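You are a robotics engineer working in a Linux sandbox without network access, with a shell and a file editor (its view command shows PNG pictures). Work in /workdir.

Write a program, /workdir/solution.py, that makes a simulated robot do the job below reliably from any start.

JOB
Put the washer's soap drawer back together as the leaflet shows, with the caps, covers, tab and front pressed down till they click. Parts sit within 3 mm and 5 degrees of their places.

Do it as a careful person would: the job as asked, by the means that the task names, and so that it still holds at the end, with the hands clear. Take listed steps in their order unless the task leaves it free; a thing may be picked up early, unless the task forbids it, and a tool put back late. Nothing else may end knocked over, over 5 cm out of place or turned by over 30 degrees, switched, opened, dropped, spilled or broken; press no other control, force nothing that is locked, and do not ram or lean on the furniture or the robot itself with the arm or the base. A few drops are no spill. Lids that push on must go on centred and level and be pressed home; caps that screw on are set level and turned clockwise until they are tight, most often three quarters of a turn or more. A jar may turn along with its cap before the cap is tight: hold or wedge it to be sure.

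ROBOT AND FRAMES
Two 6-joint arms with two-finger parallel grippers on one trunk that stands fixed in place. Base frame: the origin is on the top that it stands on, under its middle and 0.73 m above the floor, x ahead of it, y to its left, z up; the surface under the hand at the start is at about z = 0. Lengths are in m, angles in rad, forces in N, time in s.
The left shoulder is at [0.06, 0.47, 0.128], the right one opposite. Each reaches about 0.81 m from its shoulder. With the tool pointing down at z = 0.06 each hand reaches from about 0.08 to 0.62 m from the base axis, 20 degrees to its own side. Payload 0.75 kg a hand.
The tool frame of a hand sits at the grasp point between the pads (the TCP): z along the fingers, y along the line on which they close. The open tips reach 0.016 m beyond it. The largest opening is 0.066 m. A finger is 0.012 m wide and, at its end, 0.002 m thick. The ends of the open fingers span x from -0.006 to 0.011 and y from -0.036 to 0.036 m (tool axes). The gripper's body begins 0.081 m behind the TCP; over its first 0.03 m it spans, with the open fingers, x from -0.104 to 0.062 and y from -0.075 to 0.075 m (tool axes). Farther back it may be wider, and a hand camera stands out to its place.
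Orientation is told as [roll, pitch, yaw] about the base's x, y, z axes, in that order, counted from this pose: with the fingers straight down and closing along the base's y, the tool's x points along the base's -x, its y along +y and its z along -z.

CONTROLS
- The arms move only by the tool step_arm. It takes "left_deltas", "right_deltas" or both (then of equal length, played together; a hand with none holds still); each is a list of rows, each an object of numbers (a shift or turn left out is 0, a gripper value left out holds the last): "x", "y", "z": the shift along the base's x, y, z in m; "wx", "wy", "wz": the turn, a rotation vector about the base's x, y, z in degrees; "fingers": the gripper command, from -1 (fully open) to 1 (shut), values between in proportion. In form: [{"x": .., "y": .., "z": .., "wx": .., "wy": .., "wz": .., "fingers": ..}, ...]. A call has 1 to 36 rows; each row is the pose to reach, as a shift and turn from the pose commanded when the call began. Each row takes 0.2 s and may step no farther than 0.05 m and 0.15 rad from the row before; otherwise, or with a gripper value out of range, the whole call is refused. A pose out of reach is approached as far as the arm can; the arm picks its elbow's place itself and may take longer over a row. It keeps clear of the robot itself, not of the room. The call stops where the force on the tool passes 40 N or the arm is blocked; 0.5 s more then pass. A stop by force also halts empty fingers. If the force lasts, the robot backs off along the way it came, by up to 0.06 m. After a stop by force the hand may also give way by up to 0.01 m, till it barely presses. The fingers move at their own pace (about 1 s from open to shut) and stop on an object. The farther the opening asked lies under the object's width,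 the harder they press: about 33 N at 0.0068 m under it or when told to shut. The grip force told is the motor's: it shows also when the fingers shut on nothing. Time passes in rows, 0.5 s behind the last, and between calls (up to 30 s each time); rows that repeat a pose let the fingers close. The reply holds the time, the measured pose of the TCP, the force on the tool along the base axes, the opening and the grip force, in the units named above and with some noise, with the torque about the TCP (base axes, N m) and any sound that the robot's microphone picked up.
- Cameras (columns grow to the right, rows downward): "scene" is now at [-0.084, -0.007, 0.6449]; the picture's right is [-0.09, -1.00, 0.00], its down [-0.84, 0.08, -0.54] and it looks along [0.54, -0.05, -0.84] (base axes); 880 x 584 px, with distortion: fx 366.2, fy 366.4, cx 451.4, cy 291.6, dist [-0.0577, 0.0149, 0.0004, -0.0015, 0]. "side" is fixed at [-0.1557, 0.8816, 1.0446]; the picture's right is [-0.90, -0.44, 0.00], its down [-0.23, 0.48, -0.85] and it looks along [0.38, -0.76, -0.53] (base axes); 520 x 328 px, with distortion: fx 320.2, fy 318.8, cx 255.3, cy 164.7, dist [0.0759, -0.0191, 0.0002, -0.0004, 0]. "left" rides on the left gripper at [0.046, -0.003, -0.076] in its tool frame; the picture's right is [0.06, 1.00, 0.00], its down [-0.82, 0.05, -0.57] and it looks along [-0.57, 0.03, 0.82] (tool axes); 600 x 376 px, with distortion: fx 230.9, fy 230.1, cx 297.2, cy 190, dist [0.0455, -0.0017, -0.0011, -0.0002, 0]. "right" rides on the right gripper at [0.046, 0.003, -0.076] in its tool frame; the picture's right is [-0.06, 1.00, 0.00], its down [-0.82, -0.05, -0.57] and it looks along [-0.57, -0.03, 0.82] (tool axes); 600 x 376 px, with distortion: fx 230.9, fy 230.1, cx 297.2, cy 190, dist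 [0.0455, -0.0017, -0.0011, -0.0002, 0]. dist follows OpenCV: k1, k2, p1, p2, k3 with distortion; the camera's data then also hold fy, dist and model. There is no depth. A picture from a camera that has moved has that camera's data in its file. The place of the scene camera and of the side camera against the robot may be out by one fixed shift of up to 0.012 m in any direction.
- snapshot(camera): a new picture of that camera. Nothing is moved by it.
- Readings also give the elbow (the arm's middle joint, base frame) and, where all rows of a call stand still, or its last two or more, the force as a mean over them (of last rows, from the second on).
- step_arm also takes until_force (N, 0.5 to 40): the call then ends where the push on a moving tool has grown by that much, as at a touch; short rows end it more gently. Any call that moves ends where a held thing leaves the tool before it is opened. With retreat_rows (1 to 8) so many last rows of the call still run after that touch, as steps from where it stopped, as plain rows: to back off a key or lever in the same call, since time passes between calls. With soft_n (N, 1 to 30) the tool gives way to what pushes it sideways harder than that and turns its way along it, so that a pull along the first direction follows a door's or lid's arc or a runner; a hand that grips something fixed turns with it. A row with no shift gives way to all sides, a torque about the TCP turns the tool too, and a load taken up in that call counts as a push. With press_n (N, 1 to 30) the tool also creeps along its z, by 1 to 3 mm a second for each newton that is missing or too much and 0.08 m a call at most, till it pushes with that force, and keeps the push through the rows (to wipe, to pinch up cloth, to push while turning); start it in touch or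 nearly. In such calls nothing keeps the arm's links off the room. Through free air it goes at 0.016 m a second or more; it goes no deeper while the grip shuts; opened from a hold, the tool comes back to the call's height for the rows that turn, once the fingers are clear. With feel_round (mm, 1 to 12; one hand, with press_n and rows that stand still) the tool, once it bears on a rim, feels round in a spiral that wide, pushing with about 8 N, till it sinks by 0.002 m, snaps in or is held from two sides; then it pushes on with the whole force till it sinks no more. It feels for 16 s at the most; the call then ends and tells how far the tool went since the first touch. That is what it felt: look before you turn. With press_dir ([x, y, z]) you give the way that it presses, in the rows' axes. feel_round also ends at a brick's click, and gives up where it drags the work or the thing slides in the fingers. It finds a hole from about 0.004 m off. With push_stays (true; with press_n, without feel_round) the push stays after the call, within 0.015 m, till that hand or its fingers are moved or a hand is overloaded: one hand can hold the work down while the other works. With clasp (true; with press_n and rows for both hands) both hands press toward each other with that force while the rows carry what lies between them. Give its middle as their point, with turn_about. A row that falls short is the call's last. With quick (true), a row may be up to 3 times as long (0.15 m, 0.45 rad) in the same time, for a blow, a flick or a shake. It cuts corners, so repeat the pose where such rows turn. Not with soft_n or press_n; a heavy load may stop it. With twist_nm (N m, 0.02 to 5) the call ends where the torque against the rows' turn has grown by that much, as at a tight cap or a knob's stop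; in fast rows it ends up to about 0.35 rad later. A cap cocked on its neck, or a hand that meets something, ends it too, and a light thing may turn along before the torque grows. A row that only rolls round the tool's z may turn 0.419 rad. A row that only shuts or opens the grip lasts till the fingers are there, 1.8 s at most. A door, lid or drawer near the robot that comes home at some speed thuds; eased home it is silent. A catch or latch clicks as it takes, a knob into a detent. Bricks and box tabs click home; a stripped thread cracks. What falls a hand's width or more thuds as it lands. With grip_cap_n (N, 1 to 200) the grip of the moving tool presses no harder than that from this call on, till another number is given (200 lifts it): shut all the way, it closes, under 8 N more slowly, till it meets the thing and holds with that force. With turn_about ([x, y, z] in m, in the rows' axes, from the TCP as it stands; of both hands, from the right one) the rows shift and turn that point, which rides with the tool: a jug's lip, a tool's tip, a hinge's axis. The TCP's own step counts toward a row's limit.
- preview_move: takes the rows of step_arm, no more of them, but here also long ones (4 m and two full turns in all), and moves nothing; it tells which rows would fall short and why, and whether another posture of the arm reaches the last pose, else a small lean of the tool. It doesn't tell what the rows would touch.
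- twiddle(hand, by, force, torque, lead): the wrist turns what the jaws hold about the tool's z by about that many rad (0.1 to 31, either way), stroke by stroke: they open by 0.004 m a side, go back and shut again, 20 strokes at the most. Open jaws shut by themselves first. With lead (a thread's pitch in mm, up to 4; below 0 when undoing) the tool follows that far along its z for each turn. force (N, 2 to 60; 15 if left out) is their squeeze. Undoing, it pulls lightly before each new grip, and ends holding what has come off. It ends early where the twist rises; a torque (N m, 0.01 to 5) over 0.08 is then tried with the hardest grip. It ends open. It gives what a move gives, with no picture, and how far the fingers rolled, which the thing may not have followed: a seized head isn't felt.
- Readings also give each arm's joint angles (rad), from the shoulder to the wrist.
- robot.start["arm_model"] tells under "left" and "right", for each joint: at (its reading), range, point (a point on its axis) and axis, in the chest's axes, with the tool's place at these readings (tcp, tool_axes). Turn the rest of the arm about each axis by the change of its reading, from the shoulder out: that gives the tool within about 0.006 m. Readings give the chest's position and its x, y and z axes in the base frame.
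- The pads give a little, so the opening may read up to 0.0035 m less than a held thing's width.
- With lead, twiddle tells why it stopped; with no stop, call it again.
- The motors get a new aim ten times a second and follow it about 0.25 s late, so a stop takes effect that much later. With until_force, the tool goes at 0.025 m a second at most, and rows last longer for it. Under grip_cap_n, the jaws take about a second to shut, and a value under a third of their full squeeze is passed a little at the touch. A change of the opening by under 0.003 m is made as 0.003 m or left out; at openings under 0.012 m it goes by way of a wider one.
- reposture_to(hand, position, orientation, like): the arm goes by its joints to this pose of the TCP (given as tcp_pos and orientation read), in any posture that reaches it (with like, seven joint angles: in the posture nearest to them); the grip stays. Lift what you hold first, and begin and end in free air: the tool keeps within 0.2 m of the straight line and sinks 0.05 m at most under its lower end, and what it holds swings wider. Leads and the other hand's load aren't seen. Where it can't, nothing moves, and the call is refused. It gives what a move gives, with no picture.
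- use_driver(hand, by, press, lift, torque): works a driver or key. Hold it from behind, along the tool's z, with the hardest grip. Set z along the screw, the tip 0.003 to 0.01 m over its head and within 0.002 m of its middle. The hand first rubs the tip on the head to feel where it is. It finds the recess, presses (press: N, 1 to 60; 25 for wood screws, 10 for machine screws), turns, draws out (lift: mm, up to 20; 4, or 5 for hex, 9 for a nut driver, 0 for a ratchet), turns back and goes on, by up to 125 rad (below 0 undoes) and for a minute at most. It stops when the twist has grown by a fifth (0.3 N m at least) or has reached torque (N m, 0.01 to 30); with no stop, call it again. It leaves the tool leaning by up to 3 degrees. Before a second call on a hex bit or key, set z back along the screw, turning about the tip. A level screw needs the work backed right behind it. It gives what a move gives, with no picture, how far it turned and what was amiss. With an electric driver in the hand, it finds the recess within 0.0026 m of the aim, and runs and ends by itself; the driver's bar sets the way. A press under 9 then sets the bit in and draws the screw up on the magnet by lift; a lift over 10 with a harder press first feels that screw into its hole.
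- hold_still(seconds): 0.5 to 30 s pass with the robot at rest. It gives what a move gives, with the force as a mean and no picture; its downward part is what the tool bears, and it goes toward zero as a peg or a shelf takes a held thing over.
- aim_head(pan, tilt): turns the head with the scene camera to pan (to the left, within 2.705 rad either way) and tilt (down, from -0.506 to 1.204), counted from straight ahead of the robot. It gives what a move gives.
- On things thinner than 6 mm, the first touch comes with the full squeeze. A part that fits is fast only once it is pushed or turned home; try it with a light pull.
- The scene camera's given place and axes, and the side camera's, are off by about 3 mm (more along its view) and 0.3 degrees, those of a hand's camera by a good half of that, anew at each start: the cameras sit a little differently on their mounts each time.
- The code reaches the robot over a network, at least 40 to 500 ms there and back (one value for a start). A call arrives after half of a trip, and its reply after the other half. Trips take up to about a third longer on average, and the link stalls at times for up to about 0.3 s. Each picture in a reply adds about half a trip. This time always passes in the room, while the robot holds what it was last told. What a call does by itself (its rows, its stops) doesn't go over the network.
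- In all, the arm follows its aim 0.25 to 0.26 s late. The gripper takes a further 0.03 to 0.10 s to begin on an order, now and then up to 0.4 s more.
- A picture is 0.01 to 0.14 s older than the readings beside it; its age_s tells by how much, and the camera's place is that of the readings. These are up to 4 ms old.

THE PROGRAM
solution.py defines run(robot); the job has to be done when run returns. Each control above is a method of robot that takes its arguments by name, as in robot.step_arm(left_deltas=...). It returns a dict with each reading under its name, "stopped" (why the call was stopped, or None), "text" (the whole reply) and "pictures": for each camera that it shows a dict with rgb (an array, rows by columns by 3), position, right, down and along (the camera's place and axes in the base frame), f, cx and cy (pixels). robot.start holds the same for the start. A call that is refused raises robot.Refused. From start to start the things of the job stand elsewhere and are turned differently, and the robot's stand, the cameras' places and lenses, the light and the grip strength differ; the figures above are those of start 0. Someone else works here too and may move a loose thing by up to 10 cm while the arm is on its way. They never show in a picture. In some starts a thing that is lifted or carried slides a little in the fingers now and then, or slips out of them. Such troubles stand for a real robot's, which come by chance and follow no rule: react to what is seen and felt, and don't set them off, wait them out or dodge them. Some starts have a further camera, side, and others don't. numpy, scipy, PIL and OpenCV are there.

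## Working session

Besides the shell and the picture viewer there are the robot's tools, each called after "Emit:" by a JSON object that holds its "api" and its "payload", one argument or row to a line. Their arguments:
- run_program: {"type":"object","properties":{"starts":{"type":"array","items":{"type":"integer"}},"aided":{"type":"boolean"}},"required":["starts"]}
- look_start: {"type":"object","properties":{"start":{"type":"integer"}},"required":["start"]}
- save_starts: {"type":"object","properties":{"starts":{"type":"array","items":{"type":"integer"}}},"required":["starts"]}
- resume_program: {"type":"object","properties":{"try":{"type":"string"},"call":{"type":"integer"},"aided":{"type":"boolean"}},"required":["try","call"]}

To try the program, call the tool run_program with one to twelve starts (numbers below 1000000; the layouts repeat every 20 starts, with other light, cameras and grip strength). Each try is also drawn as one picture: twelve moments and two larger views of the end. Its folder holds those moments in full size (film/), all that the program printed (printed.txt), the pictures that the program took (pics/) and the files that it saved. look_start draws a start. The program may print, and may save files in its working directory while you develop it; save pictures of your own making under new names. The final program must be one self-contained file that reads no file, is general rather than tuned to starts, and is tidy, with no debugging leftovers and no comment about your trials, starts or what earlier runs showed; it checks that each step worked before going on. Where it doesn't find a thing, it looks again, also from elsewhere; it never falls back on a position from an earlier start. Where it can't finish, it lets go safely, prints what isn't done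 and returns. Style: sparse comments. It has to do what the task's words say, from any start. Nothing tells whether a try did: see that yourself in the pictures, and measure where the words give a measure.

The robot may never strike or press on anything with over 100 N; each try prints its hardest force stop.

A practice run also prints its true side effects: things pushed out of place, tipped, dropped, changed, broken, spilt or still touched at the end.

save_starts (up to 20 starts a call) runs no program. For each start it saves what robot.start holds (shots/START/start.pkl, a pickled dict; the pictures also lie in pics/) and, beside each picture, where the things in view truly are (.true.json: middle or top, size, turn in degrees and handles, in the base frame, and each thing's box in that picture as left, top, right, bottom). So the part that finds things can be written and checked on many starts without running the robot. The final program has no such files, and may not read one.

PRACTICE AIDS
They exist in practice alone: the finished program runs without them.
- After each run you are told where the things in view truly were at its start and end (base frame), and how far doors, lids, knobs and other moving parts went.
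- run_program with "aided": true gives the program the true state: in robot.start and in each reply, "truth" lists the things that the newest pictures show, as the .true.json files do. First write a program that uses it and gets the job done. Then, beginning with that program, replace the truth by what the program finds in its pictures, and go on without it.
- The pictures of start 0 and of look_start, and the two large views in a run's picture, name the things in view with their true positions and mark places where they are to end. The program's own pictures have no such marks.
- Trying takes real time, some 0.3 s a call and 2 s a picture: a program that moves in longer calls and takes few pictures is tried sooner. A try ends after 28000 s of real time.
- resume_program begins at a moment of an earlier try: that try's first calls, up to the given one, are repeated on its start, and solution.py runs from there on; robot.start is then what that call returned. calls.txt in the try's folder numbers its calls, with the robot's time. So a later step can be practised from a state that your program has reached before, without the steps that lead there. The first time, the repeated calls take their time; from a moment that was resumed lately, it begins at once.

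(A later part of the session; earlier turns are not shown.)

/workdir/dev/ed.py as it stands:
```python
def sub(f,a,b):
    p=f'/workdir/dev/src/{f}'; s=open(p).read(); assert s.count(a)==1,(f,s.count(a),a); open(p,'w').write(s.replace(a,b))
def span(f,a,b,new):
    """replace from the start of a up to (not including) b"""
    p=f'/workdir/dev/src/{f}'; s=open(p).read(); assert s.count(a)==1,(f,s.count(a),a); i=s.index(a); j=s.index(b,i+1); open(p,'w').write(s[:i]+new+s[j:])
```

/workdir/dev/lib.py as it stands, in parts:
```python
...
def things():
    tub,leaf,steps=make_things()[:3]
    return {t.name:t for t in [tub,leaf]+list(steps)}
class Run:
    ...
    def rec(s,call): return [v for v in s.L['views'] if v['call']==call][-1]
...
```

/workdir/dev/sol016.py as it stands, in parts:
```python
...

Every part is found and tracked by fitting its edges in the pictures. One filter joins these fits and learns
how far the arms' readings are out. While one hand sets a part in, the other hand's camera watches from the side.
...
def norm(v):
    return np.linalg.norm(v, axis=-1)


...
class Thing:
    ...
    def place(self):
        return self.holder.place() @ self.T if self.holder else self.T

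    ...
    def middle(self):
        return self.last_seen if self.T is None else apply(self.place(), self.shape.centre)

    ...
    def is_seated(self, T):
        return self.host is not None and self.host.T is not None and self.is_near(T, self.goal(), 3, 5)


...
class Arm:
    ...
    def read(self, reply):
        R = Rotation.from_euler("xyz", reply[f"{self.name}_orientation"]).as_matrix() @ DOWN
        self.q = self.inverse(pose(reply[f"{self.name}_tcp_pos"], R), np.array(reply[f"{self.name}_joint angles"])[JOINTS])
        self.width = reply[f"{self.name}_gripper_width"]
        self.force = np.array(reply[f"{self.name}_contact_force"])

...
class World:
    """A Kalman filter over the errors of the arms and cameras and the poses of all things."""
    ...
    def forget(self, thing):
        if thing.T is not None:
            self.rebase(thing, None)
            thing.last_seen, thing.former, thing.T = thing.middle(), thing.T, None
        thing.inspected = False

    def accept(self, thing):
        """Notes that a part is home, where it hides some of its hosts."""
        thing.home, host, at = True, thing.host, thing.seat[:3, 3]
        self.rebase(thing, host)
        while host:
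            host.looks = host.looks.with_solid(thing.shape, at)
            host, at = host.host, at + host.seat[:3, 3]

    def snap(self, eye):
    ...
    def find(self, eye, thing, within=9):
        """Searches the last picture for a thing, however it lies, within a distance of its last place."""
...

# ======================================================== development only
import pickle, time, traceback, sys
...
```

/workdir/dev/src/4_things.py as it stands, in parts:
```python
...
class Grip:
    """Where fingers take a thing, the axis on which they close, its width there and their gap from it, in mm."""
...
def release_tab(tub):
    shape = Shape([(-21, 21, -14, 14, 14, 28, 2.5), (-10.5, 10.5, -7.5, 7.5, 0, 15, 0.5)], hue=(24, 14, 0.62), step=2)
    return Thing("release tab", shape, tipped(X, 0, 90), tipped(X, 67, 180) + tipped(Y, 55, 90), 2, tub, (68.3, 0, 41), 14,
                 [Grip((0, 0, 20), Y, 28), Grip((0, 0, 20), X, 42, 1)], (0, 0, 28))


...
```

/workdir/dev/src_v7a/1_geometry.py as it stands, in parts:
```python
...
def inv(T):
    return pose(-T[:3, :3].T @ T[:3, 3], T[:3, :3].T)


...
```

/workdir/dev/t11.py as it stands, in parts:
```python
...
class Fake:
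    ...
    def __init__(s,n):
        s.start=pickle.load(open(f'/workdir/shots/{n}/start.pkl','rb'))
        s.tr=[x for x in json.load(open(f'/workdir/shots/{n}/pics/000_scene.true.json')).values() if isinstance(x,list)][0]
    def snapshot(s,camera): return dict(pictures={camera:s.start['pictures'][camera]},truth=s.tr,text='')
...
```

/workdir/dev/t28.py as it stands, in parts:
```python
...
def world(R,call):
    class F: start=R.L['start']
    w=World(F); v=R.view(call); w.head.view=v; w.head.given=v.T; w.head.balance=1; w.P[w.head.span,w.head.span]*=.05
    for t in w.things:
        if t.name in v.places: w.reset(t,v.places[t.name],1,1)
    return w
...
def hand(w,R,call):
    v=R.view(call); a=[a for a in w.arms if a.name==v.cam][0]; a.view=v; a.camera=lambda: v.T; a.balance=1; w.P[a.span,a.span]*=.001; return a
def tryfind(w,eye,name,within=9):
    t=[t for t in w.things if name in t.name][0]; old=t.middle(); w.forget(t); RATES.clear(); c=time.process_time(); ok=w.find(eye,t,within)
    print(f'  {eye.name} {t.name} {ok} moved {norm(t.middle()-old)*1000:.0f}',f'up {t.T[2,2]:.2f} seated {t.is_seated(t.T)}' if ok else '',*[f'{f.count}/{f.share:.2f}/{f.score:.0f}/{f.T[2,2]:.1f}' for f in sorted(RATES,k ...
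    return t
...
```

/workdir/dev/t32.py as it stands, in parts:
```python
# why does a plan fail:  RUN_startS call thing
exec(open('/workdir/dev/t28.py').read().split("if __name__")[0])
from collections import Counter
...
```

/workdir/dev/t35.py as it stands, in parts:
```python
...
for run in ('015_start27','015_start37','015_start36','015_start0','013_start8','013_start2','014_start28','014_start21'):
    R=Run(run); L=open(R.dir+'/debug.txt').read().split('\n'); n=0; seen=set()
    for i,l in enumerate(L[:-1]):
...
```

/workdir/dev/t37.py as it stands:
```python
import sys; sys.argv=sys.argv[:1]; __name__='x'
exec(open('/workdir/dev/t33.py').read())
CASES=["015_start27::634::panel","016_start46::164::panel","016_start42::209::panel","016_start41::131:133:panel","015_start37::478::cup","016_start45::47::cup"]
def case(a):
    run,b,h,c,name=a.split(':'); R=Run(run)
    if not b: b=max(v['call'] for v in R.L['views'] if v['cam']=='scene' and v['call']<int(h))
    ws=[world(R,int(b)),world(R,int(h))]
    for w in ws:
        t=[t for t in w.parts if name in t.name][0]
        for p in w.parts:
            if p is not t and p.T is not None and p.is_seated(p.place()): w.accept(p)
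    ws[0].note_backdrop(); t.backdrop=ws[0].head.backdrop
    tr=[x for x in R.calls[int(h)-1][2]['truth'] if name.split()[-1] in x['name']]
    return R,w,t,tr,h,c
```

```bash
cd /workdir/dev; cat > t38.py <<'E'
# regression of find: t38.py PROGRAM(.py or src) head|hand
import sys,pickle,glob,time,json,re,os
A=sys.argv[1:]; sys.argv=sys.argv[:1]; __name__='x'
exec(open('/workdir/dev/t28.py').read())
if A[0]!='src': exec(open(A[0]).read().split('# ======')[0])
KEY = {'tub': 'tub', 'leaflet': 'leaflet', 'liquid': 'cup', 'release': 'tab', 'front': 'panel', 'short': 'short', 'right': 'gate', 'left': 'gate'}
def cmp(t,tr):
    c=[x for x in tr if KEY.get(t.name.split()[0],'long' if 'cap' in t.name else t.name) in x['name']]
    if t.T is None: return 'NONE'
    x=min(c,key=lambda x:norm(t.middle()-x['centre'])); e=norm(t.middle()-x['centre']); tilt=np.degrees(np.arccos(np.clip(t.T[2,2],-1,1)))
    if t.round: tilt=min(tilt,180-tilt)
    return f'e{e*1000:.0f} tilt {tilt:.0f}/{x.get("tilt",0)}' if (e>(.025 if A[1]=='head' else .012) or abs(tilt-x.get('tilt',0))>8) and t.name!='leaflet' else ''
if A[1]=='head':
  for n in range(20):
    class F:
        start=pickle.load(open(f'/workdir/shots/{n}/start.pkl','rb'))
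        def snapshot(camera): return dict(pictures={camera:F.start['pictures'][camera]})
    tr=[x for x in json.load(open(f'/workdir/shots/{n}/pics/000_scene.true.json')).values() if isinstance(x,list)][0]
    w=World(F); h=w.head; w.snap(h); w.find(h,w.tub); w.snap(h)
    for t in sorted(w.things[1:], key=lambda t: (t is not w.leaflet, not t.shape.hue)): w.find(h,t)
    print(n,[(t.name,cmp(t,tr)) for t in w.things if cmp(t,tr)],end='; ',flush=True)
else:
  for d in sorted(glob.glob(f'/workdir/runs/{A[2]}_start*')):
    R=Run(os.path.basename(d)); out=[]; n=0
    for call,cam,name in re.findall(r'\[(\d+) \d+s\]   find ok (left|right) (\w+ \w+)',open(d+'/debug.txt').read()):
        call=int(call); hc=max(v['call'] for v in R.L['views'] if v['cam']=='scene' and v['call']<call)
        w=world(R,hc); t=[t for t in w.parts if t.name==name][0]; w.tub.T=R.rec(call)['places']['tub']
        for p in w.parts:
            if p is not t and p.T is not None and p.is_seated(p.place()): w.accept(p)
        w.forget(t); w.find(hand(w,R,call),t,0.135+0.4*max(t.shape.size)); r=cmp(t,R.calls[call-1][2]['truth']); n+=1
        if r: out.append((call,name,r))
    print(d[-7:],n,out,end='; ',flush=True)
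print('cpu',time.process_time())
E
export OMP_NUM_THREADS=1 OPENBLAS_NUM_THREADS=1
(timeout 560 python3 t38.py sol016.py head > /tmp/o1.txt 2>&1 &
timeout 560 python3 t38.py src head  > /tmp/o2.txt 2>&1; wait); cat /tmp/o1.txt; echo; cat /tmp/o2.txt
```

```text
0 [('leaflet', 'NONE'), ('left gate', 'e28 tilt 92/3'), ('release tab', 'e12 tilt 176/0'), ('front panel', 'e71 tilt 48/90')]; 1 [('leaflet', 'NONE'), ('release tab', 'e16 tilt 170/0')]; 2 [('leaflet', 'NONE'), ('left gate', 'e34 tilt 92/3')]; 3 [('leaflet', 'NONE'), ('right gate', 'e35 tilt 95/3')]; 4 [('leaflet', 'NONE')]; 5 [('leaflet', 'NONE'), ('release tab', 'NONE')]; 6 [('leaflet', 'NONE')]; 7 [('leaflet', 'NONE'), ('right gate', 'e29 tilt 95/3'), ('left gate', 'e24 tilt 98/3')]; 8 [('leaflet', 'NONE')]; 9 [('leaflet', 'NONE'), ('right gate', 'e38 tilt 92/3')]; 10 [('softener cover', 'NONE'), ('left gate', 'e25 tilt 89/3'), ('liquid cup', 'e282 tilt 86/0'), ('short cap', 'NONE')]; 11 [('leaflet', 'NONE')]; 12 [('leaflet', 'NONE'), ('release tab', 'NONE')]; 13 [('leaflet', 'NONE'), ('left gate', 'e33 tilt 93/3')]; 14 [('leaflet', 'NONE'), ('right gate', 'e39 tilt 93/3')]; 15 [('leaflet', 'NONE'), ('right gate', 'e34 tilt 92/3')]; 16 [('leaflet', 'NONE')]; 17 [('leaflet', 'NONE')]; 18 [('leaflet', 'NONE')]; 19 [('leaflet', 'NONE'), ('right gate', 'e37 tilt 94/3')]; cpu 450.638446942

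0 [('release tab', 'e10 tilt 176/0'), ('front panel', 'e77 tilt 48/90')]; 1 []; 2 []; 3 []; 4 []; 5 [('leaflet', 'NONE'), ('release tab', 'NONE')]; 6 []; 7 [('leaflet', 'NONE')]; 8 [('leaflet', 'NONE')]; 9 [('leaflet', 'NONE')]; 10 []; 11 []; 12 [('release tab', 'NONE')]; 13 []; 14 [('leaflet', 'NONE')]; 15 []; 16 [('leaflet', 'NONE')]; 17 [('leaflet', 'NONE')]; 18 [('leaflet', 'NONE')]; 19 [('leaflet', 'NONE'), ('release tab', 'e24 tilt 176/0')]; cpu 398.951842729
```

```bash
cd /workdir/dev; export OMP_NUM_THREADS=1 OPENBLAS_NUM_THREADS=1
(timeout 570 python3 t38.py sol016.py hand 014 > /tmp/o1.txt 2>&1 &
timeout 570 python3 t38.py src hand 014 > /tmp/o2.txt 2>&1; wait); cat /tmp/o1.txt; echo; cat /tmp/o2.txt
```

```text
start20 36 []; start21 10 []; start23 10 []; start25 10 []; start26 11 []; start28 10 []; start29 11 []; start30 10 []; start31 10 []; start33 21 []; start35 10 []; 
start20 36 []; start21 10 []; start23 10 []; start25 10 []; start26 11 []; start28 10 []; start29 11 []; start30 10 []; start31 10 []; start33 21 []; start35 10 []; start39 10 []; cpu 537.345862302
```

```bash
cd /workdir/dev; cat > /tmp/a.py <<'E'
exec(open('/workdir/dev/t37.py').read())
R,w,t,tr,h,c=case('016_start51::138:140:tab'); t.T=t.former=None
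tryfind(w,w.head,'tab'); tryfind(w,hand(w,R,140),'tab',.2); t.top_known=True
print(inv(w.tub.T)@t.T*1000, w.leaflet.T)
t.grips+= [Grip((x,0,21),Y,28,4) for x in (-13,13)]
why(w,t)
E
OMP_NUM_THREADS=1 python3 /tmp/a.py | cut -c1-200; grep -c "FAILED scene leaflet" ../runs/01[456]*/debug.txt | grep -v ":0"
```

```text
  scene release tab True moved 178 up 1.00 seated False 24/1.00/6/1.0 22/1.00/5/1.0 23/0.68/1/1.0 23/0.63/1/1.0 18/0.56/0/1.0 cpu 0.2
  right release tab True moved 51 up -0.45 seated False 102/0.96/10/-0.4 102/0.95/10/-0.4 102/0.95/9/-0.4 102/0.94/9/-0.4 105/0.95/9/-0.5 cpu 9.1
[[ 447.62   43.45  893.17   87.2 ]
 [   5.8  -998.94   45.69   -4.96]
 [ 894.21  -15.27 -447.39   62.14]
 [   0.      0.      0.   1000.  ]] [[ 0.87 -0.01  0.5   0.53]
 [-0.01  1.    0.03 -0.03]
 [-0.5  -0.03  0.87  0.  ]
 [ 0.    0.    0.    1.  ]]
   [-13.   0.  21.] [0. 1. 0.] right floor 7
   [-13.   0.  21.] [0. 1. 0.] right ok 20
   [-13.   0.  21.] [0. 1. 0.] right reach 2
   [-13.   0.  21.] [0. 1. 0.] right tub 29
   [ 0.  0. 20.] [0. 1. 0.] right floor 8
   [ 0.  0. 20.] [0. 1. 0.] right tub 48
   [13.  0. 21.] [0. 1. 0.] right floor 7
   [13.  0. 21.] [0. 1. 0.] right ok 20
   [13.  0. 21.] [0. 1. 0.] right reach 2
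   [13.  0. 21.] [0. 1. 0.] right tub 29
  plan right False [13.  0. 21.] [0. 1. 0.] lean 11 -> 11 up -0.4
../runs/015_start34/debug.txt:1
```

```bash
cd /workdir/dev; python3 - <<'E'
exec(open('/workdir/dev/ed.py').read())
sub('4_things.py','Grip((0, 0, 20), X, 42, 1)]','Grip((0, 0, 20), X, 42, 1), Grip((13, 0, 21), Y, 28, 6)]')
E
./build.sh; cp ../solution.py sol017.py; cat sumry.py | head -40
```

```text
1894 ../solution.py
# compact summary of debug logs: sumry.py RUN [starts]
import sys,re,glob
run=sys.argv[1]
for d in sorted(glob.glob(f'/workdir/runs/{run}_start*'),key=lambda s:int(s.split('start')[-1])):
    if len(sys.argv)>2 and d.split('start')[-1] not in sys.argv[2].split(','): continue
    out=[];last=None
    try: L=open(d+'/debug.txt').read().split('\n')
    except: continue
    for l in L:
        m=re.match(r'\[(\d+) (\d+)s\] +(.*)',l)
        if not m: continue
        n,t,s=m.groups()
        if s.startswith('PLAN'):
            p=re.match(r'PLAN (.*) (left|right) (seat|table|rescue) (?:held)? cost (\S+)',s)
            if 'held' not in s: continue
            s=f"{p[1].replace('long cap ','').replace(' ','_')}:{p[2][0].upper()}{p[3][0]}"+(f'({p[4]})' if float(p[4])>12 else '')
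        elif s.startswith('ROBOT'):
            if 'hardest' in s and 'leant' not in s: continue
            s=s[7:-1].replace('heard: ','').replace("'",'').replace('the commanded pose is now the measured one','').replace('out of reach, approached as far as the arm can','OOR')[:75]
        elif s.startswith(('TROUBLE','GAVE','MAKE_ROOM','PRESS','END','Traceback','NOTE')): s=s.replace('TROUBLE','!')[:60]
        elif 'FAILED' in s: s='nofind:'+s.split()[2]
        else: continue
        key=re.sub(r'[\d.]+','',s)[:30]
        if key==last and not s.startswith(('(','snap')): out[-1]+='*'
        else: out.append(f'{n}:{s}')
        last=key
    print('==',d.split('/')[-1],t+'s',' | '.join(out))
```

Emit:
{"api": "run_program", "payload": {
  "starts": [1000,1020,1008,1005,1004,1018,1002,1007,1012,1014,1016,1017],
  "aided": true
}}

```text
start 1000: the program ran to its end; ended at 1290 s after 660 calls; force stops 0; side effects: none; picture: runs/017_start1000/film.png
truly, at the start (base frame, m): soap drawer tub middle [0.375, -0.065, 0.029], turned -90.0 degrees; flow gate middle [0.393, -0.38, 0.044], turned -90.0 degrees; flow gate middle [0.346, -0.38, 0.044], turned -90.0 degrees; liquid soap cup middle [0.325, -0.265, 0.045], turned -90.0 degrees; long siphon cap middle [0.287, 0.251, 0.029], turned -88.0 degrees; bleach cover middle [0.429, 0.263, 0.021], turned -80.0 degrees; long siphon cap middle [0.289, 0.191, 0.029], turned -88.0 degrees; softener cover middle [0.403, 0.147, 0.021], turned -88.0 degrees; short siphon cap middle [0.291, 0.131, 0.026], turned -88.0 degrees; release tab middle [0.288, -0.38, 0.024], turned -90.0 degrees; drawer front panel middle [0.539, -0.375, 0.013], turned -91.0 degrees; ribbed drying mat middle [0.37,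 -0.325, 0.012], turned -90.0 degrees; small drying mat middle [0.367, 0.194, 0.004], turned -88.0 degrees; soap drawer leaflet middle [0.616, -0.023, 0.133], turned -93.0 degrees
truly, at the end (base frame, m): soap drawer tub middle [0.371, -0.072, 0.029], turned -91.0 degrees; flow gate middle [0.43, -0.012, 0.04], turned 89.0 degrees; flow gate middle [0.452, -0.133, 0.04], turned -91.0 degrees; liquid soap cup middle [0.32, -0.011, 0.041], turned -91.0 degrees; long siphon cap middle [0.371, -0.132, 0.027], turned -127.0 degrees; bleach cover middle [0.319, -0.071, 0.064], turned -91.0 degrees; long siphon cap middle [0.342, -0.072, 0.027], turned 7.0 degrees; softener cover middle [0.333, -0.132, 0.064], turned -91.0 degrees; short siphon cap middle [0.308, -0.011, 0.028], turned -82.0 degrees; release tab middle [0.439, -0.073, 0.055], turned -91.0 degrees; drawer front panel middle [0.251, -0.07, 0.043], turned -91.0 degrees; ribbed drying mat middle [0.358, -0.33, 0.012], turned -92.0 degrees; small drying mat middle [0.367, 0.194, 0.004], turned -88.0 degrees
The soap drawer is together.

start 1020: the program ran to its end; ended at 1107 s after 571 calls; force stops 0; side effects: none; picture: runs/017_start1020/film.png
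truly, at the start (base frame, m): soap drawer tub middle [0.375, -0.065, 0.029], turned -90.0 degrees; flow gate middle [0.393, -0.38, 0.044], turned -90.0 degrees; flow gate middle [0.346, -0.38, 0.044], turned -90.0 degrees; liquid soap cup middle [0.325, -0.265, 0.045], turned -90.0 degrees; long siphon cap middle [0.287, 0.251, 0.029], turned -88.0 degrees; bleach cover middle [0.429, 0.263, 0.021], turned -80.0 degrees; long siphon cap middle [0.289, 0.191, 0.029], turned -88.0 degrees; softener cover middle [0.403, 0.147, 0.021], turned -88.0 degrees; short siphon cap middle [0.291, 0.131, 0.026], turned -88.0 degrees; release tab middle [0.288, -0.38, 0.024], turned -90.0 degrees; drawer front panel middle [0.539, -0.375, 0.013], turned -91.0 degrees; ribbed drying mat middle [0.37, -0.325, 0.012], turned -90.0 degrees; small drying mat middle [0.367, 0.194, 0.004], turned -88.0 degrees; soap drawer leaflet middle [0.616, -0.023, 0.133], turned -93.0 degrees
truly, at the end (base frame, m): soap drawer tub middle [0.378, -0.066, 0.029], turned -90.0 degrees; flow gate middle [0.437, -0.005, 0.04], turned -90.0 degrees; flow gate middle [0.46, -0.126, 0.04], turned -90.0 degrees; liquid soap cup middle [0.326, -0.006, 0.041], turned -90.0 degrees; long siphon cap middle [0.379, -0.126, 0.027], turned -157.0 degrees; bleach cover middle [0.326, -0.066, 0.064], turned -90.0 degrees; long siphon cap middle [0.349, -0.066, 0.027], turned -143.0 degrees; softener cover middle [0.341, -0.126, 0.064], turned -90.0 degrees; short siphon cap middle [0.314, -0.006, 0.028], turned -89.0 degrees; release tab middle [0.446, -0.066, 0.055], turned -90.0 degrees; drawer front panel middle [0.258, -0.066, 0.043], turned -90.0 degrees; ribbed drying mat middle [0.358, -0.329,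 0.012], turned -92.0 degrees; small drying mat middle [0.367, 0.194, 0.004], turned -88.0 degrees
The soap drawer is together.

start 1008: the program ran to its end; ended at 1134 s after 540 calls; force stops 0; side effects: none; picture: runs/017_start1008/film.png
truly, at the start (base frame, m): soap drawer tub middle [0.375, -0.065, 0.029], turned -90.0 degrees; flow gate middle [0.393, -0.38, 0.044], turned -90.0 degrees; flow gate middle [0.346, -0.38, 0.044], turned -90.0 degrees; liquid soap cup middle [0.325, -0.265, 0.045], turned -90.0 degrees; long siphon cap middle [0.292, 0.245, 0.029], turned -90.0 degrees; bleach cover middle [0.405, 0.233, 0.021], turned -90.0 degrees; long siphon cap middle [0.292, 0.185, 0.029], turned -90.0 degrees; softener cover middle [0.405, 0.137, 0.021], turned -90.0 degrees; short siphon cap middle [0.292, 0.125, 0.026], turned -90.0 degrees; release tab middle [0.288, -0.38, 0.024], turned -90.0 degrees; drawer front panel middle [0.519, -0.277, 0.036], turned 105.0 degrees; small drying mat middle [0.37, 0.185, 0.004], turned -90.0 degrees; ribbed drying mat middle [0.37, -0.325, 0.012], turned -90.0 degrees; soap drawer leaflet middle [0.636, -0.065, 0.133], turned -90.0 degrees
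truly, at the end (base frame, m): soap drawer tub middle [0.378, -0.065, 0.029], turned -90.0 degrees; flow gate middle [0.437, -0.004, 0.04], turned -90.0 degrees; flow gate middle [0.459, -0.125, 0.04], turned -90.0 degrees; liquid soap cup middle [0.326, -0.005, 0.041], turned -90.0 degrees; long siphon cap middle [0.349, -0.065, 0.027], turned -143.0 degrees; bleach cover middle [0.326, -0.065, 0.064], turned -90.0 degrees; long siphon cap middle [0.379, -0.125, 0.027], turned -178.0 degrees; softener cover middle [0.341, -0.125, 0.064], turned -90.0 degrees; short siphon cap middle [0.314, -0.005, 0.028], turned -92.0 degrees; release tab middle [0.446, -0.065, 0.055], turned -90.0 degrees; drawer front panel middle [0.258, -0.065, 0.043], turned -90.0 degrees; ribbed drying mat middle [0.358, -0.327, 0.012], turned -92.0 degrees; small drying mat middle [0.37, 0.185, 0.004], turned -90.0 degrees
The soap drawer is together.

start 1005: the program ran to its end; ended at 1100 s after 519 calls; force stops 0; side effects: none; picture: runs/017_start1005/film.png
truly, at the start (base frame, m): soap drawer tub middle [0.325, -0.065, 0.029], turned -90.0 degrees; flow gate middle [0.345, -0.369, 0.044], turned -83.0 degrees; flow gate middle [0.298, -0.374, 0.044], turned -83.0 degrees; liquid soap cup middle [0.264, -0.262, 0.045], turned -83.0 degrees; long siphon cap middle [0.242, 0.246, 0.029], turned -91.0 degrees; bleach cover middle [0.354, 0.231, 0.021], turned -91.0 degrees; long siphon cap middle [0.24, 0.186, 0.029], turned -91.0 degrees; softener cover middle [0.352, 0.135, 0.021], turned -91.0 degrees; short siphon cap middle [0.238, 0.126, 0.026], turned -91.0 degrees; release tab middle [0.24, -0.381, 0.024], turned -83.0 degrees; drawer front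 panel middle [0.426, -0.328, 0.049], turned -84.0 degrees; ribbed drying mat middle [0.315, -0.317, 0.012], turned -83.0 degrees; small drying mat middle [0.318, 0.184, 0.004], turned -91.0 degrees; soap drawer leaflet middle [0.571, -0.095, 0.133], turned -87.0 degrees
truly, at the end (base frame, m): soap drawer tub middle [0.328, -0.071, 0.029], turned -89.0 degrees; flow gate middle [0.41, -0.13, 0.04], turned -89.0 degrees; flow gate middle [0.386, -0.01, 0.04], turned -89.0 degrees; liquid soap cup middle [0.275, -0.012, 0.041], turned -89.0 degrees; long siphon cap middle [0.299, -0.071, 0.027], turned -142.0 degrees; bleach cover middle [0.276, -0.072, 0.064], turned -89.0 degrees; long siphon cap middle [0.33, -0.131, 0.027], turned -137.0 degrees; softener cover middle [0.292, -0.132, 0.064], turned -89.0 degrees; short siphon cap middle [0.263, -0.012, 0.028], turned -94.0 degrees; release tab middle [0.396, -0.07, 0.055], turned -89.0 degrees; drawer front panel middle [0.208, -0.073, 0.043], turned -89.0 degrees; ribbed drying mat middle [0.299, -0.32, 0.012], turned -85.0 degrees; small drying mat middle [0.318, 0.184, 0.004], turned -91.0 degrees
The soap drawer is together.

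start 1004: the program ran to its end; ended at 1129 s after 595 calls; force stops 0; side effects: none; picture: runs/017_start1004/film.png
truly, at the start (base frame, m): soap drawer tub middle [0.375, -0.065, 0.029], turned -90.0 degrees; flow gate middle [0.393, -0.38, 0.044], turned -90.0 degrees; flow gate middle [0.346, -0.38, 0.044], turned -90.0 degrees; liquid soap cup middle [0.325, -0.265, 0.045], turned -90.0 degrees; long siphon cap middle [0.301, 0.234, 0.018], turned -16.0 degrees; bleach cover middle [0.405, 0.233, 0.021], turned -90.0 degrees; long siphon cap middle [0.292, 0.185, 0.029], turned -90.0 degrees; softener cover middle [0.405, 0.137, 0.021], turned -90.0 degrees; short siphon cap middle [0.292, 0.125, 0.026], turned -90.0 degrees; release tab middle [0.288, -0.38, 0.024], turned -90.0 degrees; drawer front panel middle [0.454, -0.325, 0.049], turned -90.0 degrees; small drying mat middle [0.37, 0.185, 0.004], turned -90.0 degrees; ribbed drying mat middle [0.37, -0.325, 0.012], turned -90.0 degrees; soap drawer leaflet middle [0.627, -0.089, 0.133], turned -87.0 degrees
truly, at the end (base frame, m): soap drawer tub middle [0.379, -0.067, 0.029], turned -90.0 degrees; flow gate middle [0.459, -0.128, 0.04], turned 90.0 degrees; flow gate middle [0.438, -0.006, 0.04], turned -90.0 degrees; liquid soap cup middle [0.328, -0.007, 0.041], turned -90.0 degrees; long siphon cap middle [0.35, -0.067, 0.027], turned -8.0 degrees; bleach cover middle [0.327, -0.067, 0.064], turned -90.0 degrees; long siphon cap middle [0.38, -0.127, 0.027], turned -159.0 degrees; softener cover middle [0.342, -0.127, 0.064], turned -90.0 degrees; short siphon cap middle [0.316, -0.007, 0.028], turned -87.0 degrees; release tab middle [0.447, -0.067, 0.055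], turned -90.0 degrees; drawer front panel middle [0.259, -0.066, 0.043], turned -90.0 degrees; ribbed drying mat middle [0.352, -0.327, 0.012], turned -92.0 degrees; small drying mat middle [0.37, 0.185, 0.004], turned -90.0 degrees
The soap drawer is together.

start 1018: the program ran to its end; ended at 943 s after 529 calls; force stops 0; side effects: none; picture: runs/017_start1018/film.png
truly, at the start (base frame, m): soap drawer tub middle [0.375, -0.065, 0.029], turned -90.0 degrees; flow gate middle [0.393, -0.38, 0.044], turned -90.0 degrees; flow gate middle [0.346, -0.38, 0.044], turned -90.0 degrees; liquid soap cup middle [0.325, -0.265, 0.045], turned -90.0 degrees; long siphon cap middle [0.292, 0.245, 0.029], turned -90.0 degrees; bleach cover middle [0.405, 0.233, 0.021], turned -90.0 degrees; long siphon cap middle [0.292, 0.185, 0.029], turned -90.0 degrees; softener cover middle [0.405, 0.137, 0.021], turned -90.0 degrees; short siphon cap middle [0.292, 0.125, 0.026], turned -90.0 degrees; release tab middle [0.288, -0.38, 0.024], turned -90.0 degrees; drawer front panel middle [0.454, -0.325, 0.049], turned -90.0 degrees; small drying mat middle [0.37, 0.185, 0.004], turned -90.0 degrees; soap drawer leaflet middle [0.611, -0.013, 0.133], turned -92.0 degrees; ribbed drying mat middle [0.37, -0.325, 0.012], turned -90.0 degrees
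truly, at the end (base frame, m): soap drawer tub middle [0.379, -0.068, 0.029], turned -91.0 degrees; flow gate middle [0.438, -0.007, 0.04], turned -91.0 degrees; flow gate middle [0.46, -0.129, 0.04], turned -91.0 degrees; liquid soap cup middle [0.327, -0.007, 0.041], turned -91.0 degrees; long siphon cap middle [0.35, -0.067, 0.027], turned -143.0 degrees; bleach cover middle [0.327, -0.067, 0.064], turned -91.0 degrees; long siphon cap middle [0.379, -0.128, 0.027], turned -141.0 degrees; softener cover middle [0.341, -0.127, 0.064], turned -91.0 degrees; short siphon cap middle [0.315, -0.007, 0.028], turned -84.0 degrees; release tab middle [0.447, -0.068, 0.055], turned -90.0 degrees; drawer front panel middle [0.259, -0.066, 0.043], turned -91.0 degrees; ribbed drying mat middle [0.353, -0.329, 0.012], turned -91.0 degrees; small drying mat middle [0.37, 0.185, 0.004], turned -90.0 degrees
The soap drawer is together.

start 1002: the program ran to its end; ended at 971 s after 498 calls; force stops 0; side effects: none; picture: runs/017_start1002/film.png
truly, at the start (base frame, m): soap drawer tub middle [0.375, -0.065, 0.029], turned -90.0 degrees; flow gate middle [0.393, -0.38, 0.044], turned -90.0 degrees; flow gate middle [0.346, -0.38, 0.044], turned -90.0 degrees; liquid soap cup middle [0.325, -0.265, 0.045], turned -90.0 degrees; long siphon cap middle [0.292, 0.245, 0.029], turned -90.0 degrees; bleach cover middle [0.405, 0.233, 0.021], turned -90.0 degrees; long siphon cap middle [0.292, 0.185, 0.029], turned -90.0 degrees; softener cover middle [0.405, 0.137, 0.021], turned -90.0 degrees; short siphon cap middle [0.292, 0.125, 0.026], turned -90.0 degrees; release tab middle [0.288, -0.38, 0.024], turned -90.0 degrees; drawer front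 panel middle [0.454, -0.325, 0.049], turned -90.0 degrees; small drying mat middle [0.37, 0.185, 0.004], turned -90.0 degrees; soap drawer leaflet middle [0.619, -0.005, 0.133], turned -94.0 degrees; ribbed drying mat middle [0.37, -0.325, 0.012], turned -90.0 degrees
truly, at the end (base frame, m): soap drawer tub middle [0.377, -0.069, 0.029], turned -90.0 degrees; flow gate middle [0.435, -0.008, 0.04], turned -90.0 degrees; flow gate middle [0.458, -0.129, 0.04], turned -90.0 degrees; liquid soap cup middle [0.325, -0.009, 0.041], turned -90.0 degrees; long siphon cap middle [0.378, -0.129, 0.027], turned -158.0 degrees; bleach cover middle [0.325, -0.068, 0.064], turned -90.0 degrees; long siphon cap middle [0.348, -0.068, 0.027], turned -133.0 degrees; softener cover middle [0.34, -0.129, 0.064], turned -90.0 degrees; short siphon cap middle [0.313, -0.009, 0.028], turned -86.0 degrees; release tab middle [0.445, -0.069, 0.055], turned -90.0 degrees; drawer front panel middle [0.257, -0.068, 0.043], turned -90.0 degrees; ribbed drying mat middle [0.354, -0.328, 0.012], turned -91.0 degrees; small drying mat middle [0.37, 0.185, 0.004], turned -90.0 degrees
The soap drawer is together.

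start 1007: the program ran to its end; ended at 1106 s after 562 calls; force stops 0; side effects: none; picture: runs/017_start1007/film.png
truly, at the start (base frame, m): soap drawer tub middle [0.375, -0.065, 0.029], turned -90.0 degrees; flow gate middle [0.393, -0.38, 0.044], turned -90.0 degrees; flow gate middle [0.346, -0.38, 0.044], turned -90.0 degrees; liquid soap cup middle [0.325, -0.265, 0.045], turned -90.0 degrees; long siphon cap middle [0.292, 0.245, 0.029], turned -90.0 degrees; bleach cover middle [0.405, 0.233, 0.021], turned -90.0 degrees; long siphon cap middle [0.292, 0.185, 0.029], turned -90.0 degrees; softener cover middle [0.405, 0.137, 0.021], turned -90.0 degrees; short siphon cap middle [0.292, 0.125, 0.026], turned -90.0 degrees; release tab middle [0.288, -0.38, 0.024], turned -90.0 degrees; drawer front panel middle [0.454, -0.325, 0.049], turned -90.0 degrees; small drying mat middle [0.37, 0.185, 0.004], turned -90.0 degrees; ribbed drying mat middle [0.37, -0.325, 0.012], turned -90.0 degrees; soap drawer leaflet middle [0.618, -0.081, 0.133], turned -91.0 degrees
truly, at the end (base frame, m): soap drawer tub middle [0.379, -0.067, 0.029], turned -90.0 degrees; flow gate middle [0.46, -0.128, 0.04], turned -90.0 degrees; flow gate middle [0.437, -0.006, 0.04], turned -90.0 degrees; liquid soap cup middle [0.326, -0.007, 0.041], turned -90.0 degrees; long siphon cap middle [0.35, -0.067, 0.027], turned -142.0 degrees; bleach cover middle [0.327, -0.067, 0.064], turned -90.0 degrees; long siphon cap middle [0.38, -0.127, 0.027], turned -154.0 degrees; softener cover middle [0.342, -0.127, 0.064], turned -90.0 degrees; short siphon cap middle [0.314, -0.007, 0.028], turned -86.0 degrees; release tab middle [0.447, -0.067, 0.055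], turned -90.0 degrees; drawer front panel middle [0.259, -0.067, 0.043], turned -90.0 degrees; ribbed drying mat middle [0.352, -0.331, 0.012], turned -92.0 degrees; small drying mat middle [0.37, 0.185, 0.004], turned -90.0 degrees
The soap drawer is together.

start 1012: the program ran to its end; ended at 1058 s after 504 calls; force stops 0; side effects: none; picture: runs/017_start1012/film.png
truly, at the start (base frame, m): soap drawer tub middle [0.375, -0.065, 0.029], turned -90.0 degrees; flow gate middle [0.393, -0.38, 0.044], turned -90.0 degrees; flow gate middle [0.346, -0.38, 0.044], turned -90.0 degrees; liquid soap cup middle [0.325, -0.265, 0.045], turned -90.0 degrees; long siphon cap middle [0.292, 0.245, 0.029], turned -90.0 degrees; bleach cover middle [0.405, 0.233, 0.021], turned -90.0 degrees; long siphon cap middle [0.292, 0.185, 0.029], turned -90.0 degrees; softener cover middle [0.405, 0.137, 0.021], turned -90.0 degrees; short siphon cap middle [0.292, 0.125, 0.026], turned -90.0 degrees; release tab middle [0.288, -0.38, 0.024], turned -90.0 degrees; drawer front panel middle [0.454, -0.325, 0.049], turned -90.0 degrees; ribbed drying mat middle [0.37, -0.325, 0.012], turned -90.0 degrees; small drying mat middle [0.37, 0.185, 0.004], turned -90.0 degrees; soap drawer leaflet middle [0.627, -0.035, 0.133], turned -86.0 degrees; lower rack foot middle [0.325, -0.055, -0.15], turned 0.0 degrees
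truly, at the end (base frame, m): soap drawer tub middle [0.38, -0.065, 0.029], turned -91.0 degrees; flow gate middle [0.461, -0.126, 0.04], turned -91.0 degrees; flow gate middle [0.439, -0.005, 0.04], turned -91.0 degrees; liquid soap cup middle [0.329, -0.004, 0.041], turned -90.0 degrees; long siphon cap middle [0.381, -0.125, 0.027], turned -153.0 degrees; bleach cover middle [0.328, -0.064, 0.064], turned -90.0 degrees; long siphon cap middle [0.351, -0.065, 0.027], turned -130.0 degrees; softener cover middle [0.343, -0.125, 0.064], turned -90.0 degrees; short siphon cap middle [0.317, -0.004, 0.028], turned -86.0 degrees; release tab middle [0.448, -0.066, 0.055], turned -90.0 degrees; drawer front panel middle [0.26, -0.064, 0.043], turned -90.0 degrees; ribbed drying mat middle [0.352, -0.329, 0.012], turned -92.0 degrees; small drying mat middle [0.37, 0.185, 0.004], turned -90.0 degrees
The soap drawer is together.

start 1014: the program ran to its end; ended at 1135 s after 564 calls; force stops 0; side effects: none; picture: runs/017_start1014/film.png
truly, at the start (base frame, m): soap drawer tub middle [0.375, -0.065, 0.029], turned -90.0 degrees; flow gate middle [0.393, -0.38, 0.044], turned -90.0 degrees; flow gate middle [0.346, -0.38, 0.044], turned -90.0 degrees; liquid soap cup middle [0.325, -0.265, 0.045], turned -90.0 degrees; long siphon cap middle [0.292, 0.245, 0.029], turned -90.0 degrees; bleach cover middle [0.405, 0.233, 0.021], turned -90.0 degrees; long siphon cap middle [0.292, 0.185, 0.029], turned -90.0 degrees; softener cover middle [0.405, 0.137, 0.021], turned -90.0 degrees; short siphon cap middle [0.292, 0.125, 0.026], turned -90.0 degrees; release tab middle [0.288, -0.38, 0.024], turned -90.0 degrees; drawer front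 panel middle [0.454, -0.325, 0.049], turned -90.0 degrees; small drying mat middle [0.37, 0.185, 0.004], turned -90.0 degrees; ribbed drying mat middle [0.37, -0.325, 0.012], turned -90.0 degrees; soap drawer leaflet middle [0.618, -0.132, 0.133], turned -93.0 degrees
truly, at the end (base frame, m): soap drawer tub middle [0.376, -0.07, 0.029], turned -90.0 degrees; flow gate middle [0.457, -0.131, 0.04], turned -90.0 degrees; flow gate middle [0.435, -0.01, 0.04], turned -90.0 degrees; liquid soap cup middle [0.324, -0.01, 0.041], turned -90.0 degrees; long siphon cap middle [0.347, -0.07, 0.027], turned -143.0 degrees; bleach cover middle [0.324, -0.07, 0.064], turned -90.0 degrees; long siphon cap middle [0.377, -0.13, 0.027], turned -154.0 degrees; softener cover middle [0.339, -0.13, 0.064], turned -90.0 degrees; short siphon cap middle [0.312, -0.01, 0.028], turned -96.0 degrees; release tab middle [0.444, -0.07, 0.055], turned -90.0 degrees; drawer front panel middle [0.256, -0.069, 0.043], turned -90.0 degrees; ribbed drying mat middle [0.354, -0.328, 0.012], turned -92.0 degrees; small drying mat middle [0.37, 0.185, 0.004], turned -90.0 degrees; rod board middle [0.375, 0.35, -0.154], turned -90.0 degrees; soap drawer leaflet middle [0.618, -0.132, 0.133], turned -93.0 degrees
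The soap drawer is together.

start 1016: the program ran to its end; ended at 1212 s after 634 calls; force stops 0; side effects: none; picture: runs/017_start1016/film.png
truly, at the start (base frame, m): soap drawer tub middle [0.375, -0.065, 0.029], turned -90.0 degrees; flow gate middle [0.393, -0.38, 0.044], turned -90.0 degrees; flow gate middle [0.346, -0.38, 0.044], turned -90.0 degrees; liquid soap cup middle [0.325, -0.265, 0.045], turned -90.0 degrees; long siphon cap middle [0.292, 0.245, 0.029], turned -90.0 degrees; bleach cover middle [0.405, 0.233, 0.021], turned -90.0 degrees; long siphon cap middle [0.292, 0.185, 0.029], turned -90.0 degrees; softener cover middle [0.405, 0.137, 0.021], turned -90.0 degrees; short siphon cap middle [0.292, 0.125, 0.026], turned -90.0 degrees; release tab middle [0.288, -0.38, 0.024], turned -90.0 degrees; drawer front panel middle [0.454, -0.325, 0.049], turned -90.0 degrees; small drying mat middle [0.37, 0.185, 0.004], turned -90.0 degrees; ribbed drying mat middle [0.37, -0.325, 0.012], turned -90.0 degrees; soap drawer leaflet middle [0.631, -0.095, 0.133], turned -90.0 degrees
truly, at the end (base frame, m): soap drawer tub middle [0.279, -0.086, 0.029], turned -89.0 degrees; flow gate middle [0.336, -0.025, 0.04], turned -89.0 degrees; flow gate middle [0.361, -0.145, 0.04], turned -89.0 degrees; liquid soap cup middle [0.226, -0.026, 0.041], turned -90.0 degrees; long siphon cap middle [0.25, -0.086, 0.027], turned -146.0 degrees; bleach cover middle [0.227, -0.087, 0.064], turned -89.0 degrees; long siphon cap middle [0.281, -0.146, 0.027], turned -141.0 degrees; softener cover middle [0.243, -0.147, 0.064], turned -89.0 degrees; short siphon cap middle [0.214, -0.026, 0.028], turned -101.0 degrees; release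 tab middle [0.347, -0.085, 0.055], turned 91.0 degrees; drawer front panel middle [0.159, -0.087, 0.043], turned -89.0 degrees; ribbed drying mat middle [0.35, -0.33, 0.012], turned -92.0 degrees; small drying mat middle [0.37, 0.185, 0.004], turned -90.0 degrees
The soap drawer is together.

start 1017: the program ran to its end; ended at 1073 s after 550 calls; force stops 0; side effects: none; picture: runs/017_start1017/film.png
truly, at the start (base frame, m): soap drawer tub middle [0.375, -0.065, 0.029], turned -90.0 degrees; flow gate middle [0.393, -0.38, 0.044], turned -90.0 degrees; flow gate middle [0.346, -0.38, 0.044], turned -90.0 degrees; liquid soap cup middle [0.325, -0.265, 0.045], turned -90.0 degrees; long siphon cap middle [0.292, 0.245, 0.029], turned -90.0 degrees; bleach cover middle [0.405, 0.233, 0.021], turned -90.0 degrees; long siphon cap middle [0.292, 0.185, 0.029], turned -90.0 degrees; softener cover middle [0.405, 0.137, 0.021], turned -90.0 degrees; short siphon cap middle [0.292, 0.125, 0.026], turned -90.0 degrees; release tab middle [0.288, -0.38, 0.024], turned -90.0 degrees; drawer front panel middle [0.455, -0.325, 0.049], turned -90.0 degrees; small drying mat middle [0.37, 0.185, 0.004], turned -90.0 degrees; ribbed drying mat middle [0.37, -0.325, 0.012], turned -90.0 degrees; soap drawer leaflet middle [0.618, 0.023, 0.133], turned -89.0 degrees
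truly, at the end (base frame, m): soap drawer tub middle [0.377, -0.07, 0.029], turned -90.0 degrees; flow gate middle [0.435, -0.009, 0.04], turned -90.0 degrees; flow gate middle [0.458, -0.131, 0.04], turned -90.0 degrees; liquid soap cup middle [0.325, -0.01, 0.041], turned -90.0 degrees; long siphon cap middle [0.378, -0.13, 0.027], turned -158.0 degrees; bleach cover middle [0.325, -0.07, 0.064], turned -90.0 degrees; long siphon cap middle [0.348, -0.07, 0.027], turned -142.0 degrees; softener cover middle [0.34, -0.13, 0.064], turned -90.0 degrees; short siphon cap middle [0.313, -0.01, 0.028], turned -86.0 degrees; release tab middle [0.445, -0.07, 0.055], turned -90.0 degrees; drawer front panel middle [0.257, -0.07, 0.043], turned -90.0 degrees; ribbed drying mat middle [0.351, -0.329, 0.012], turned -91.0 degrees; small drying mat middle [0.37, 0.185, 0.004], turned -90.0 degrees
The soap drawer is together.
```

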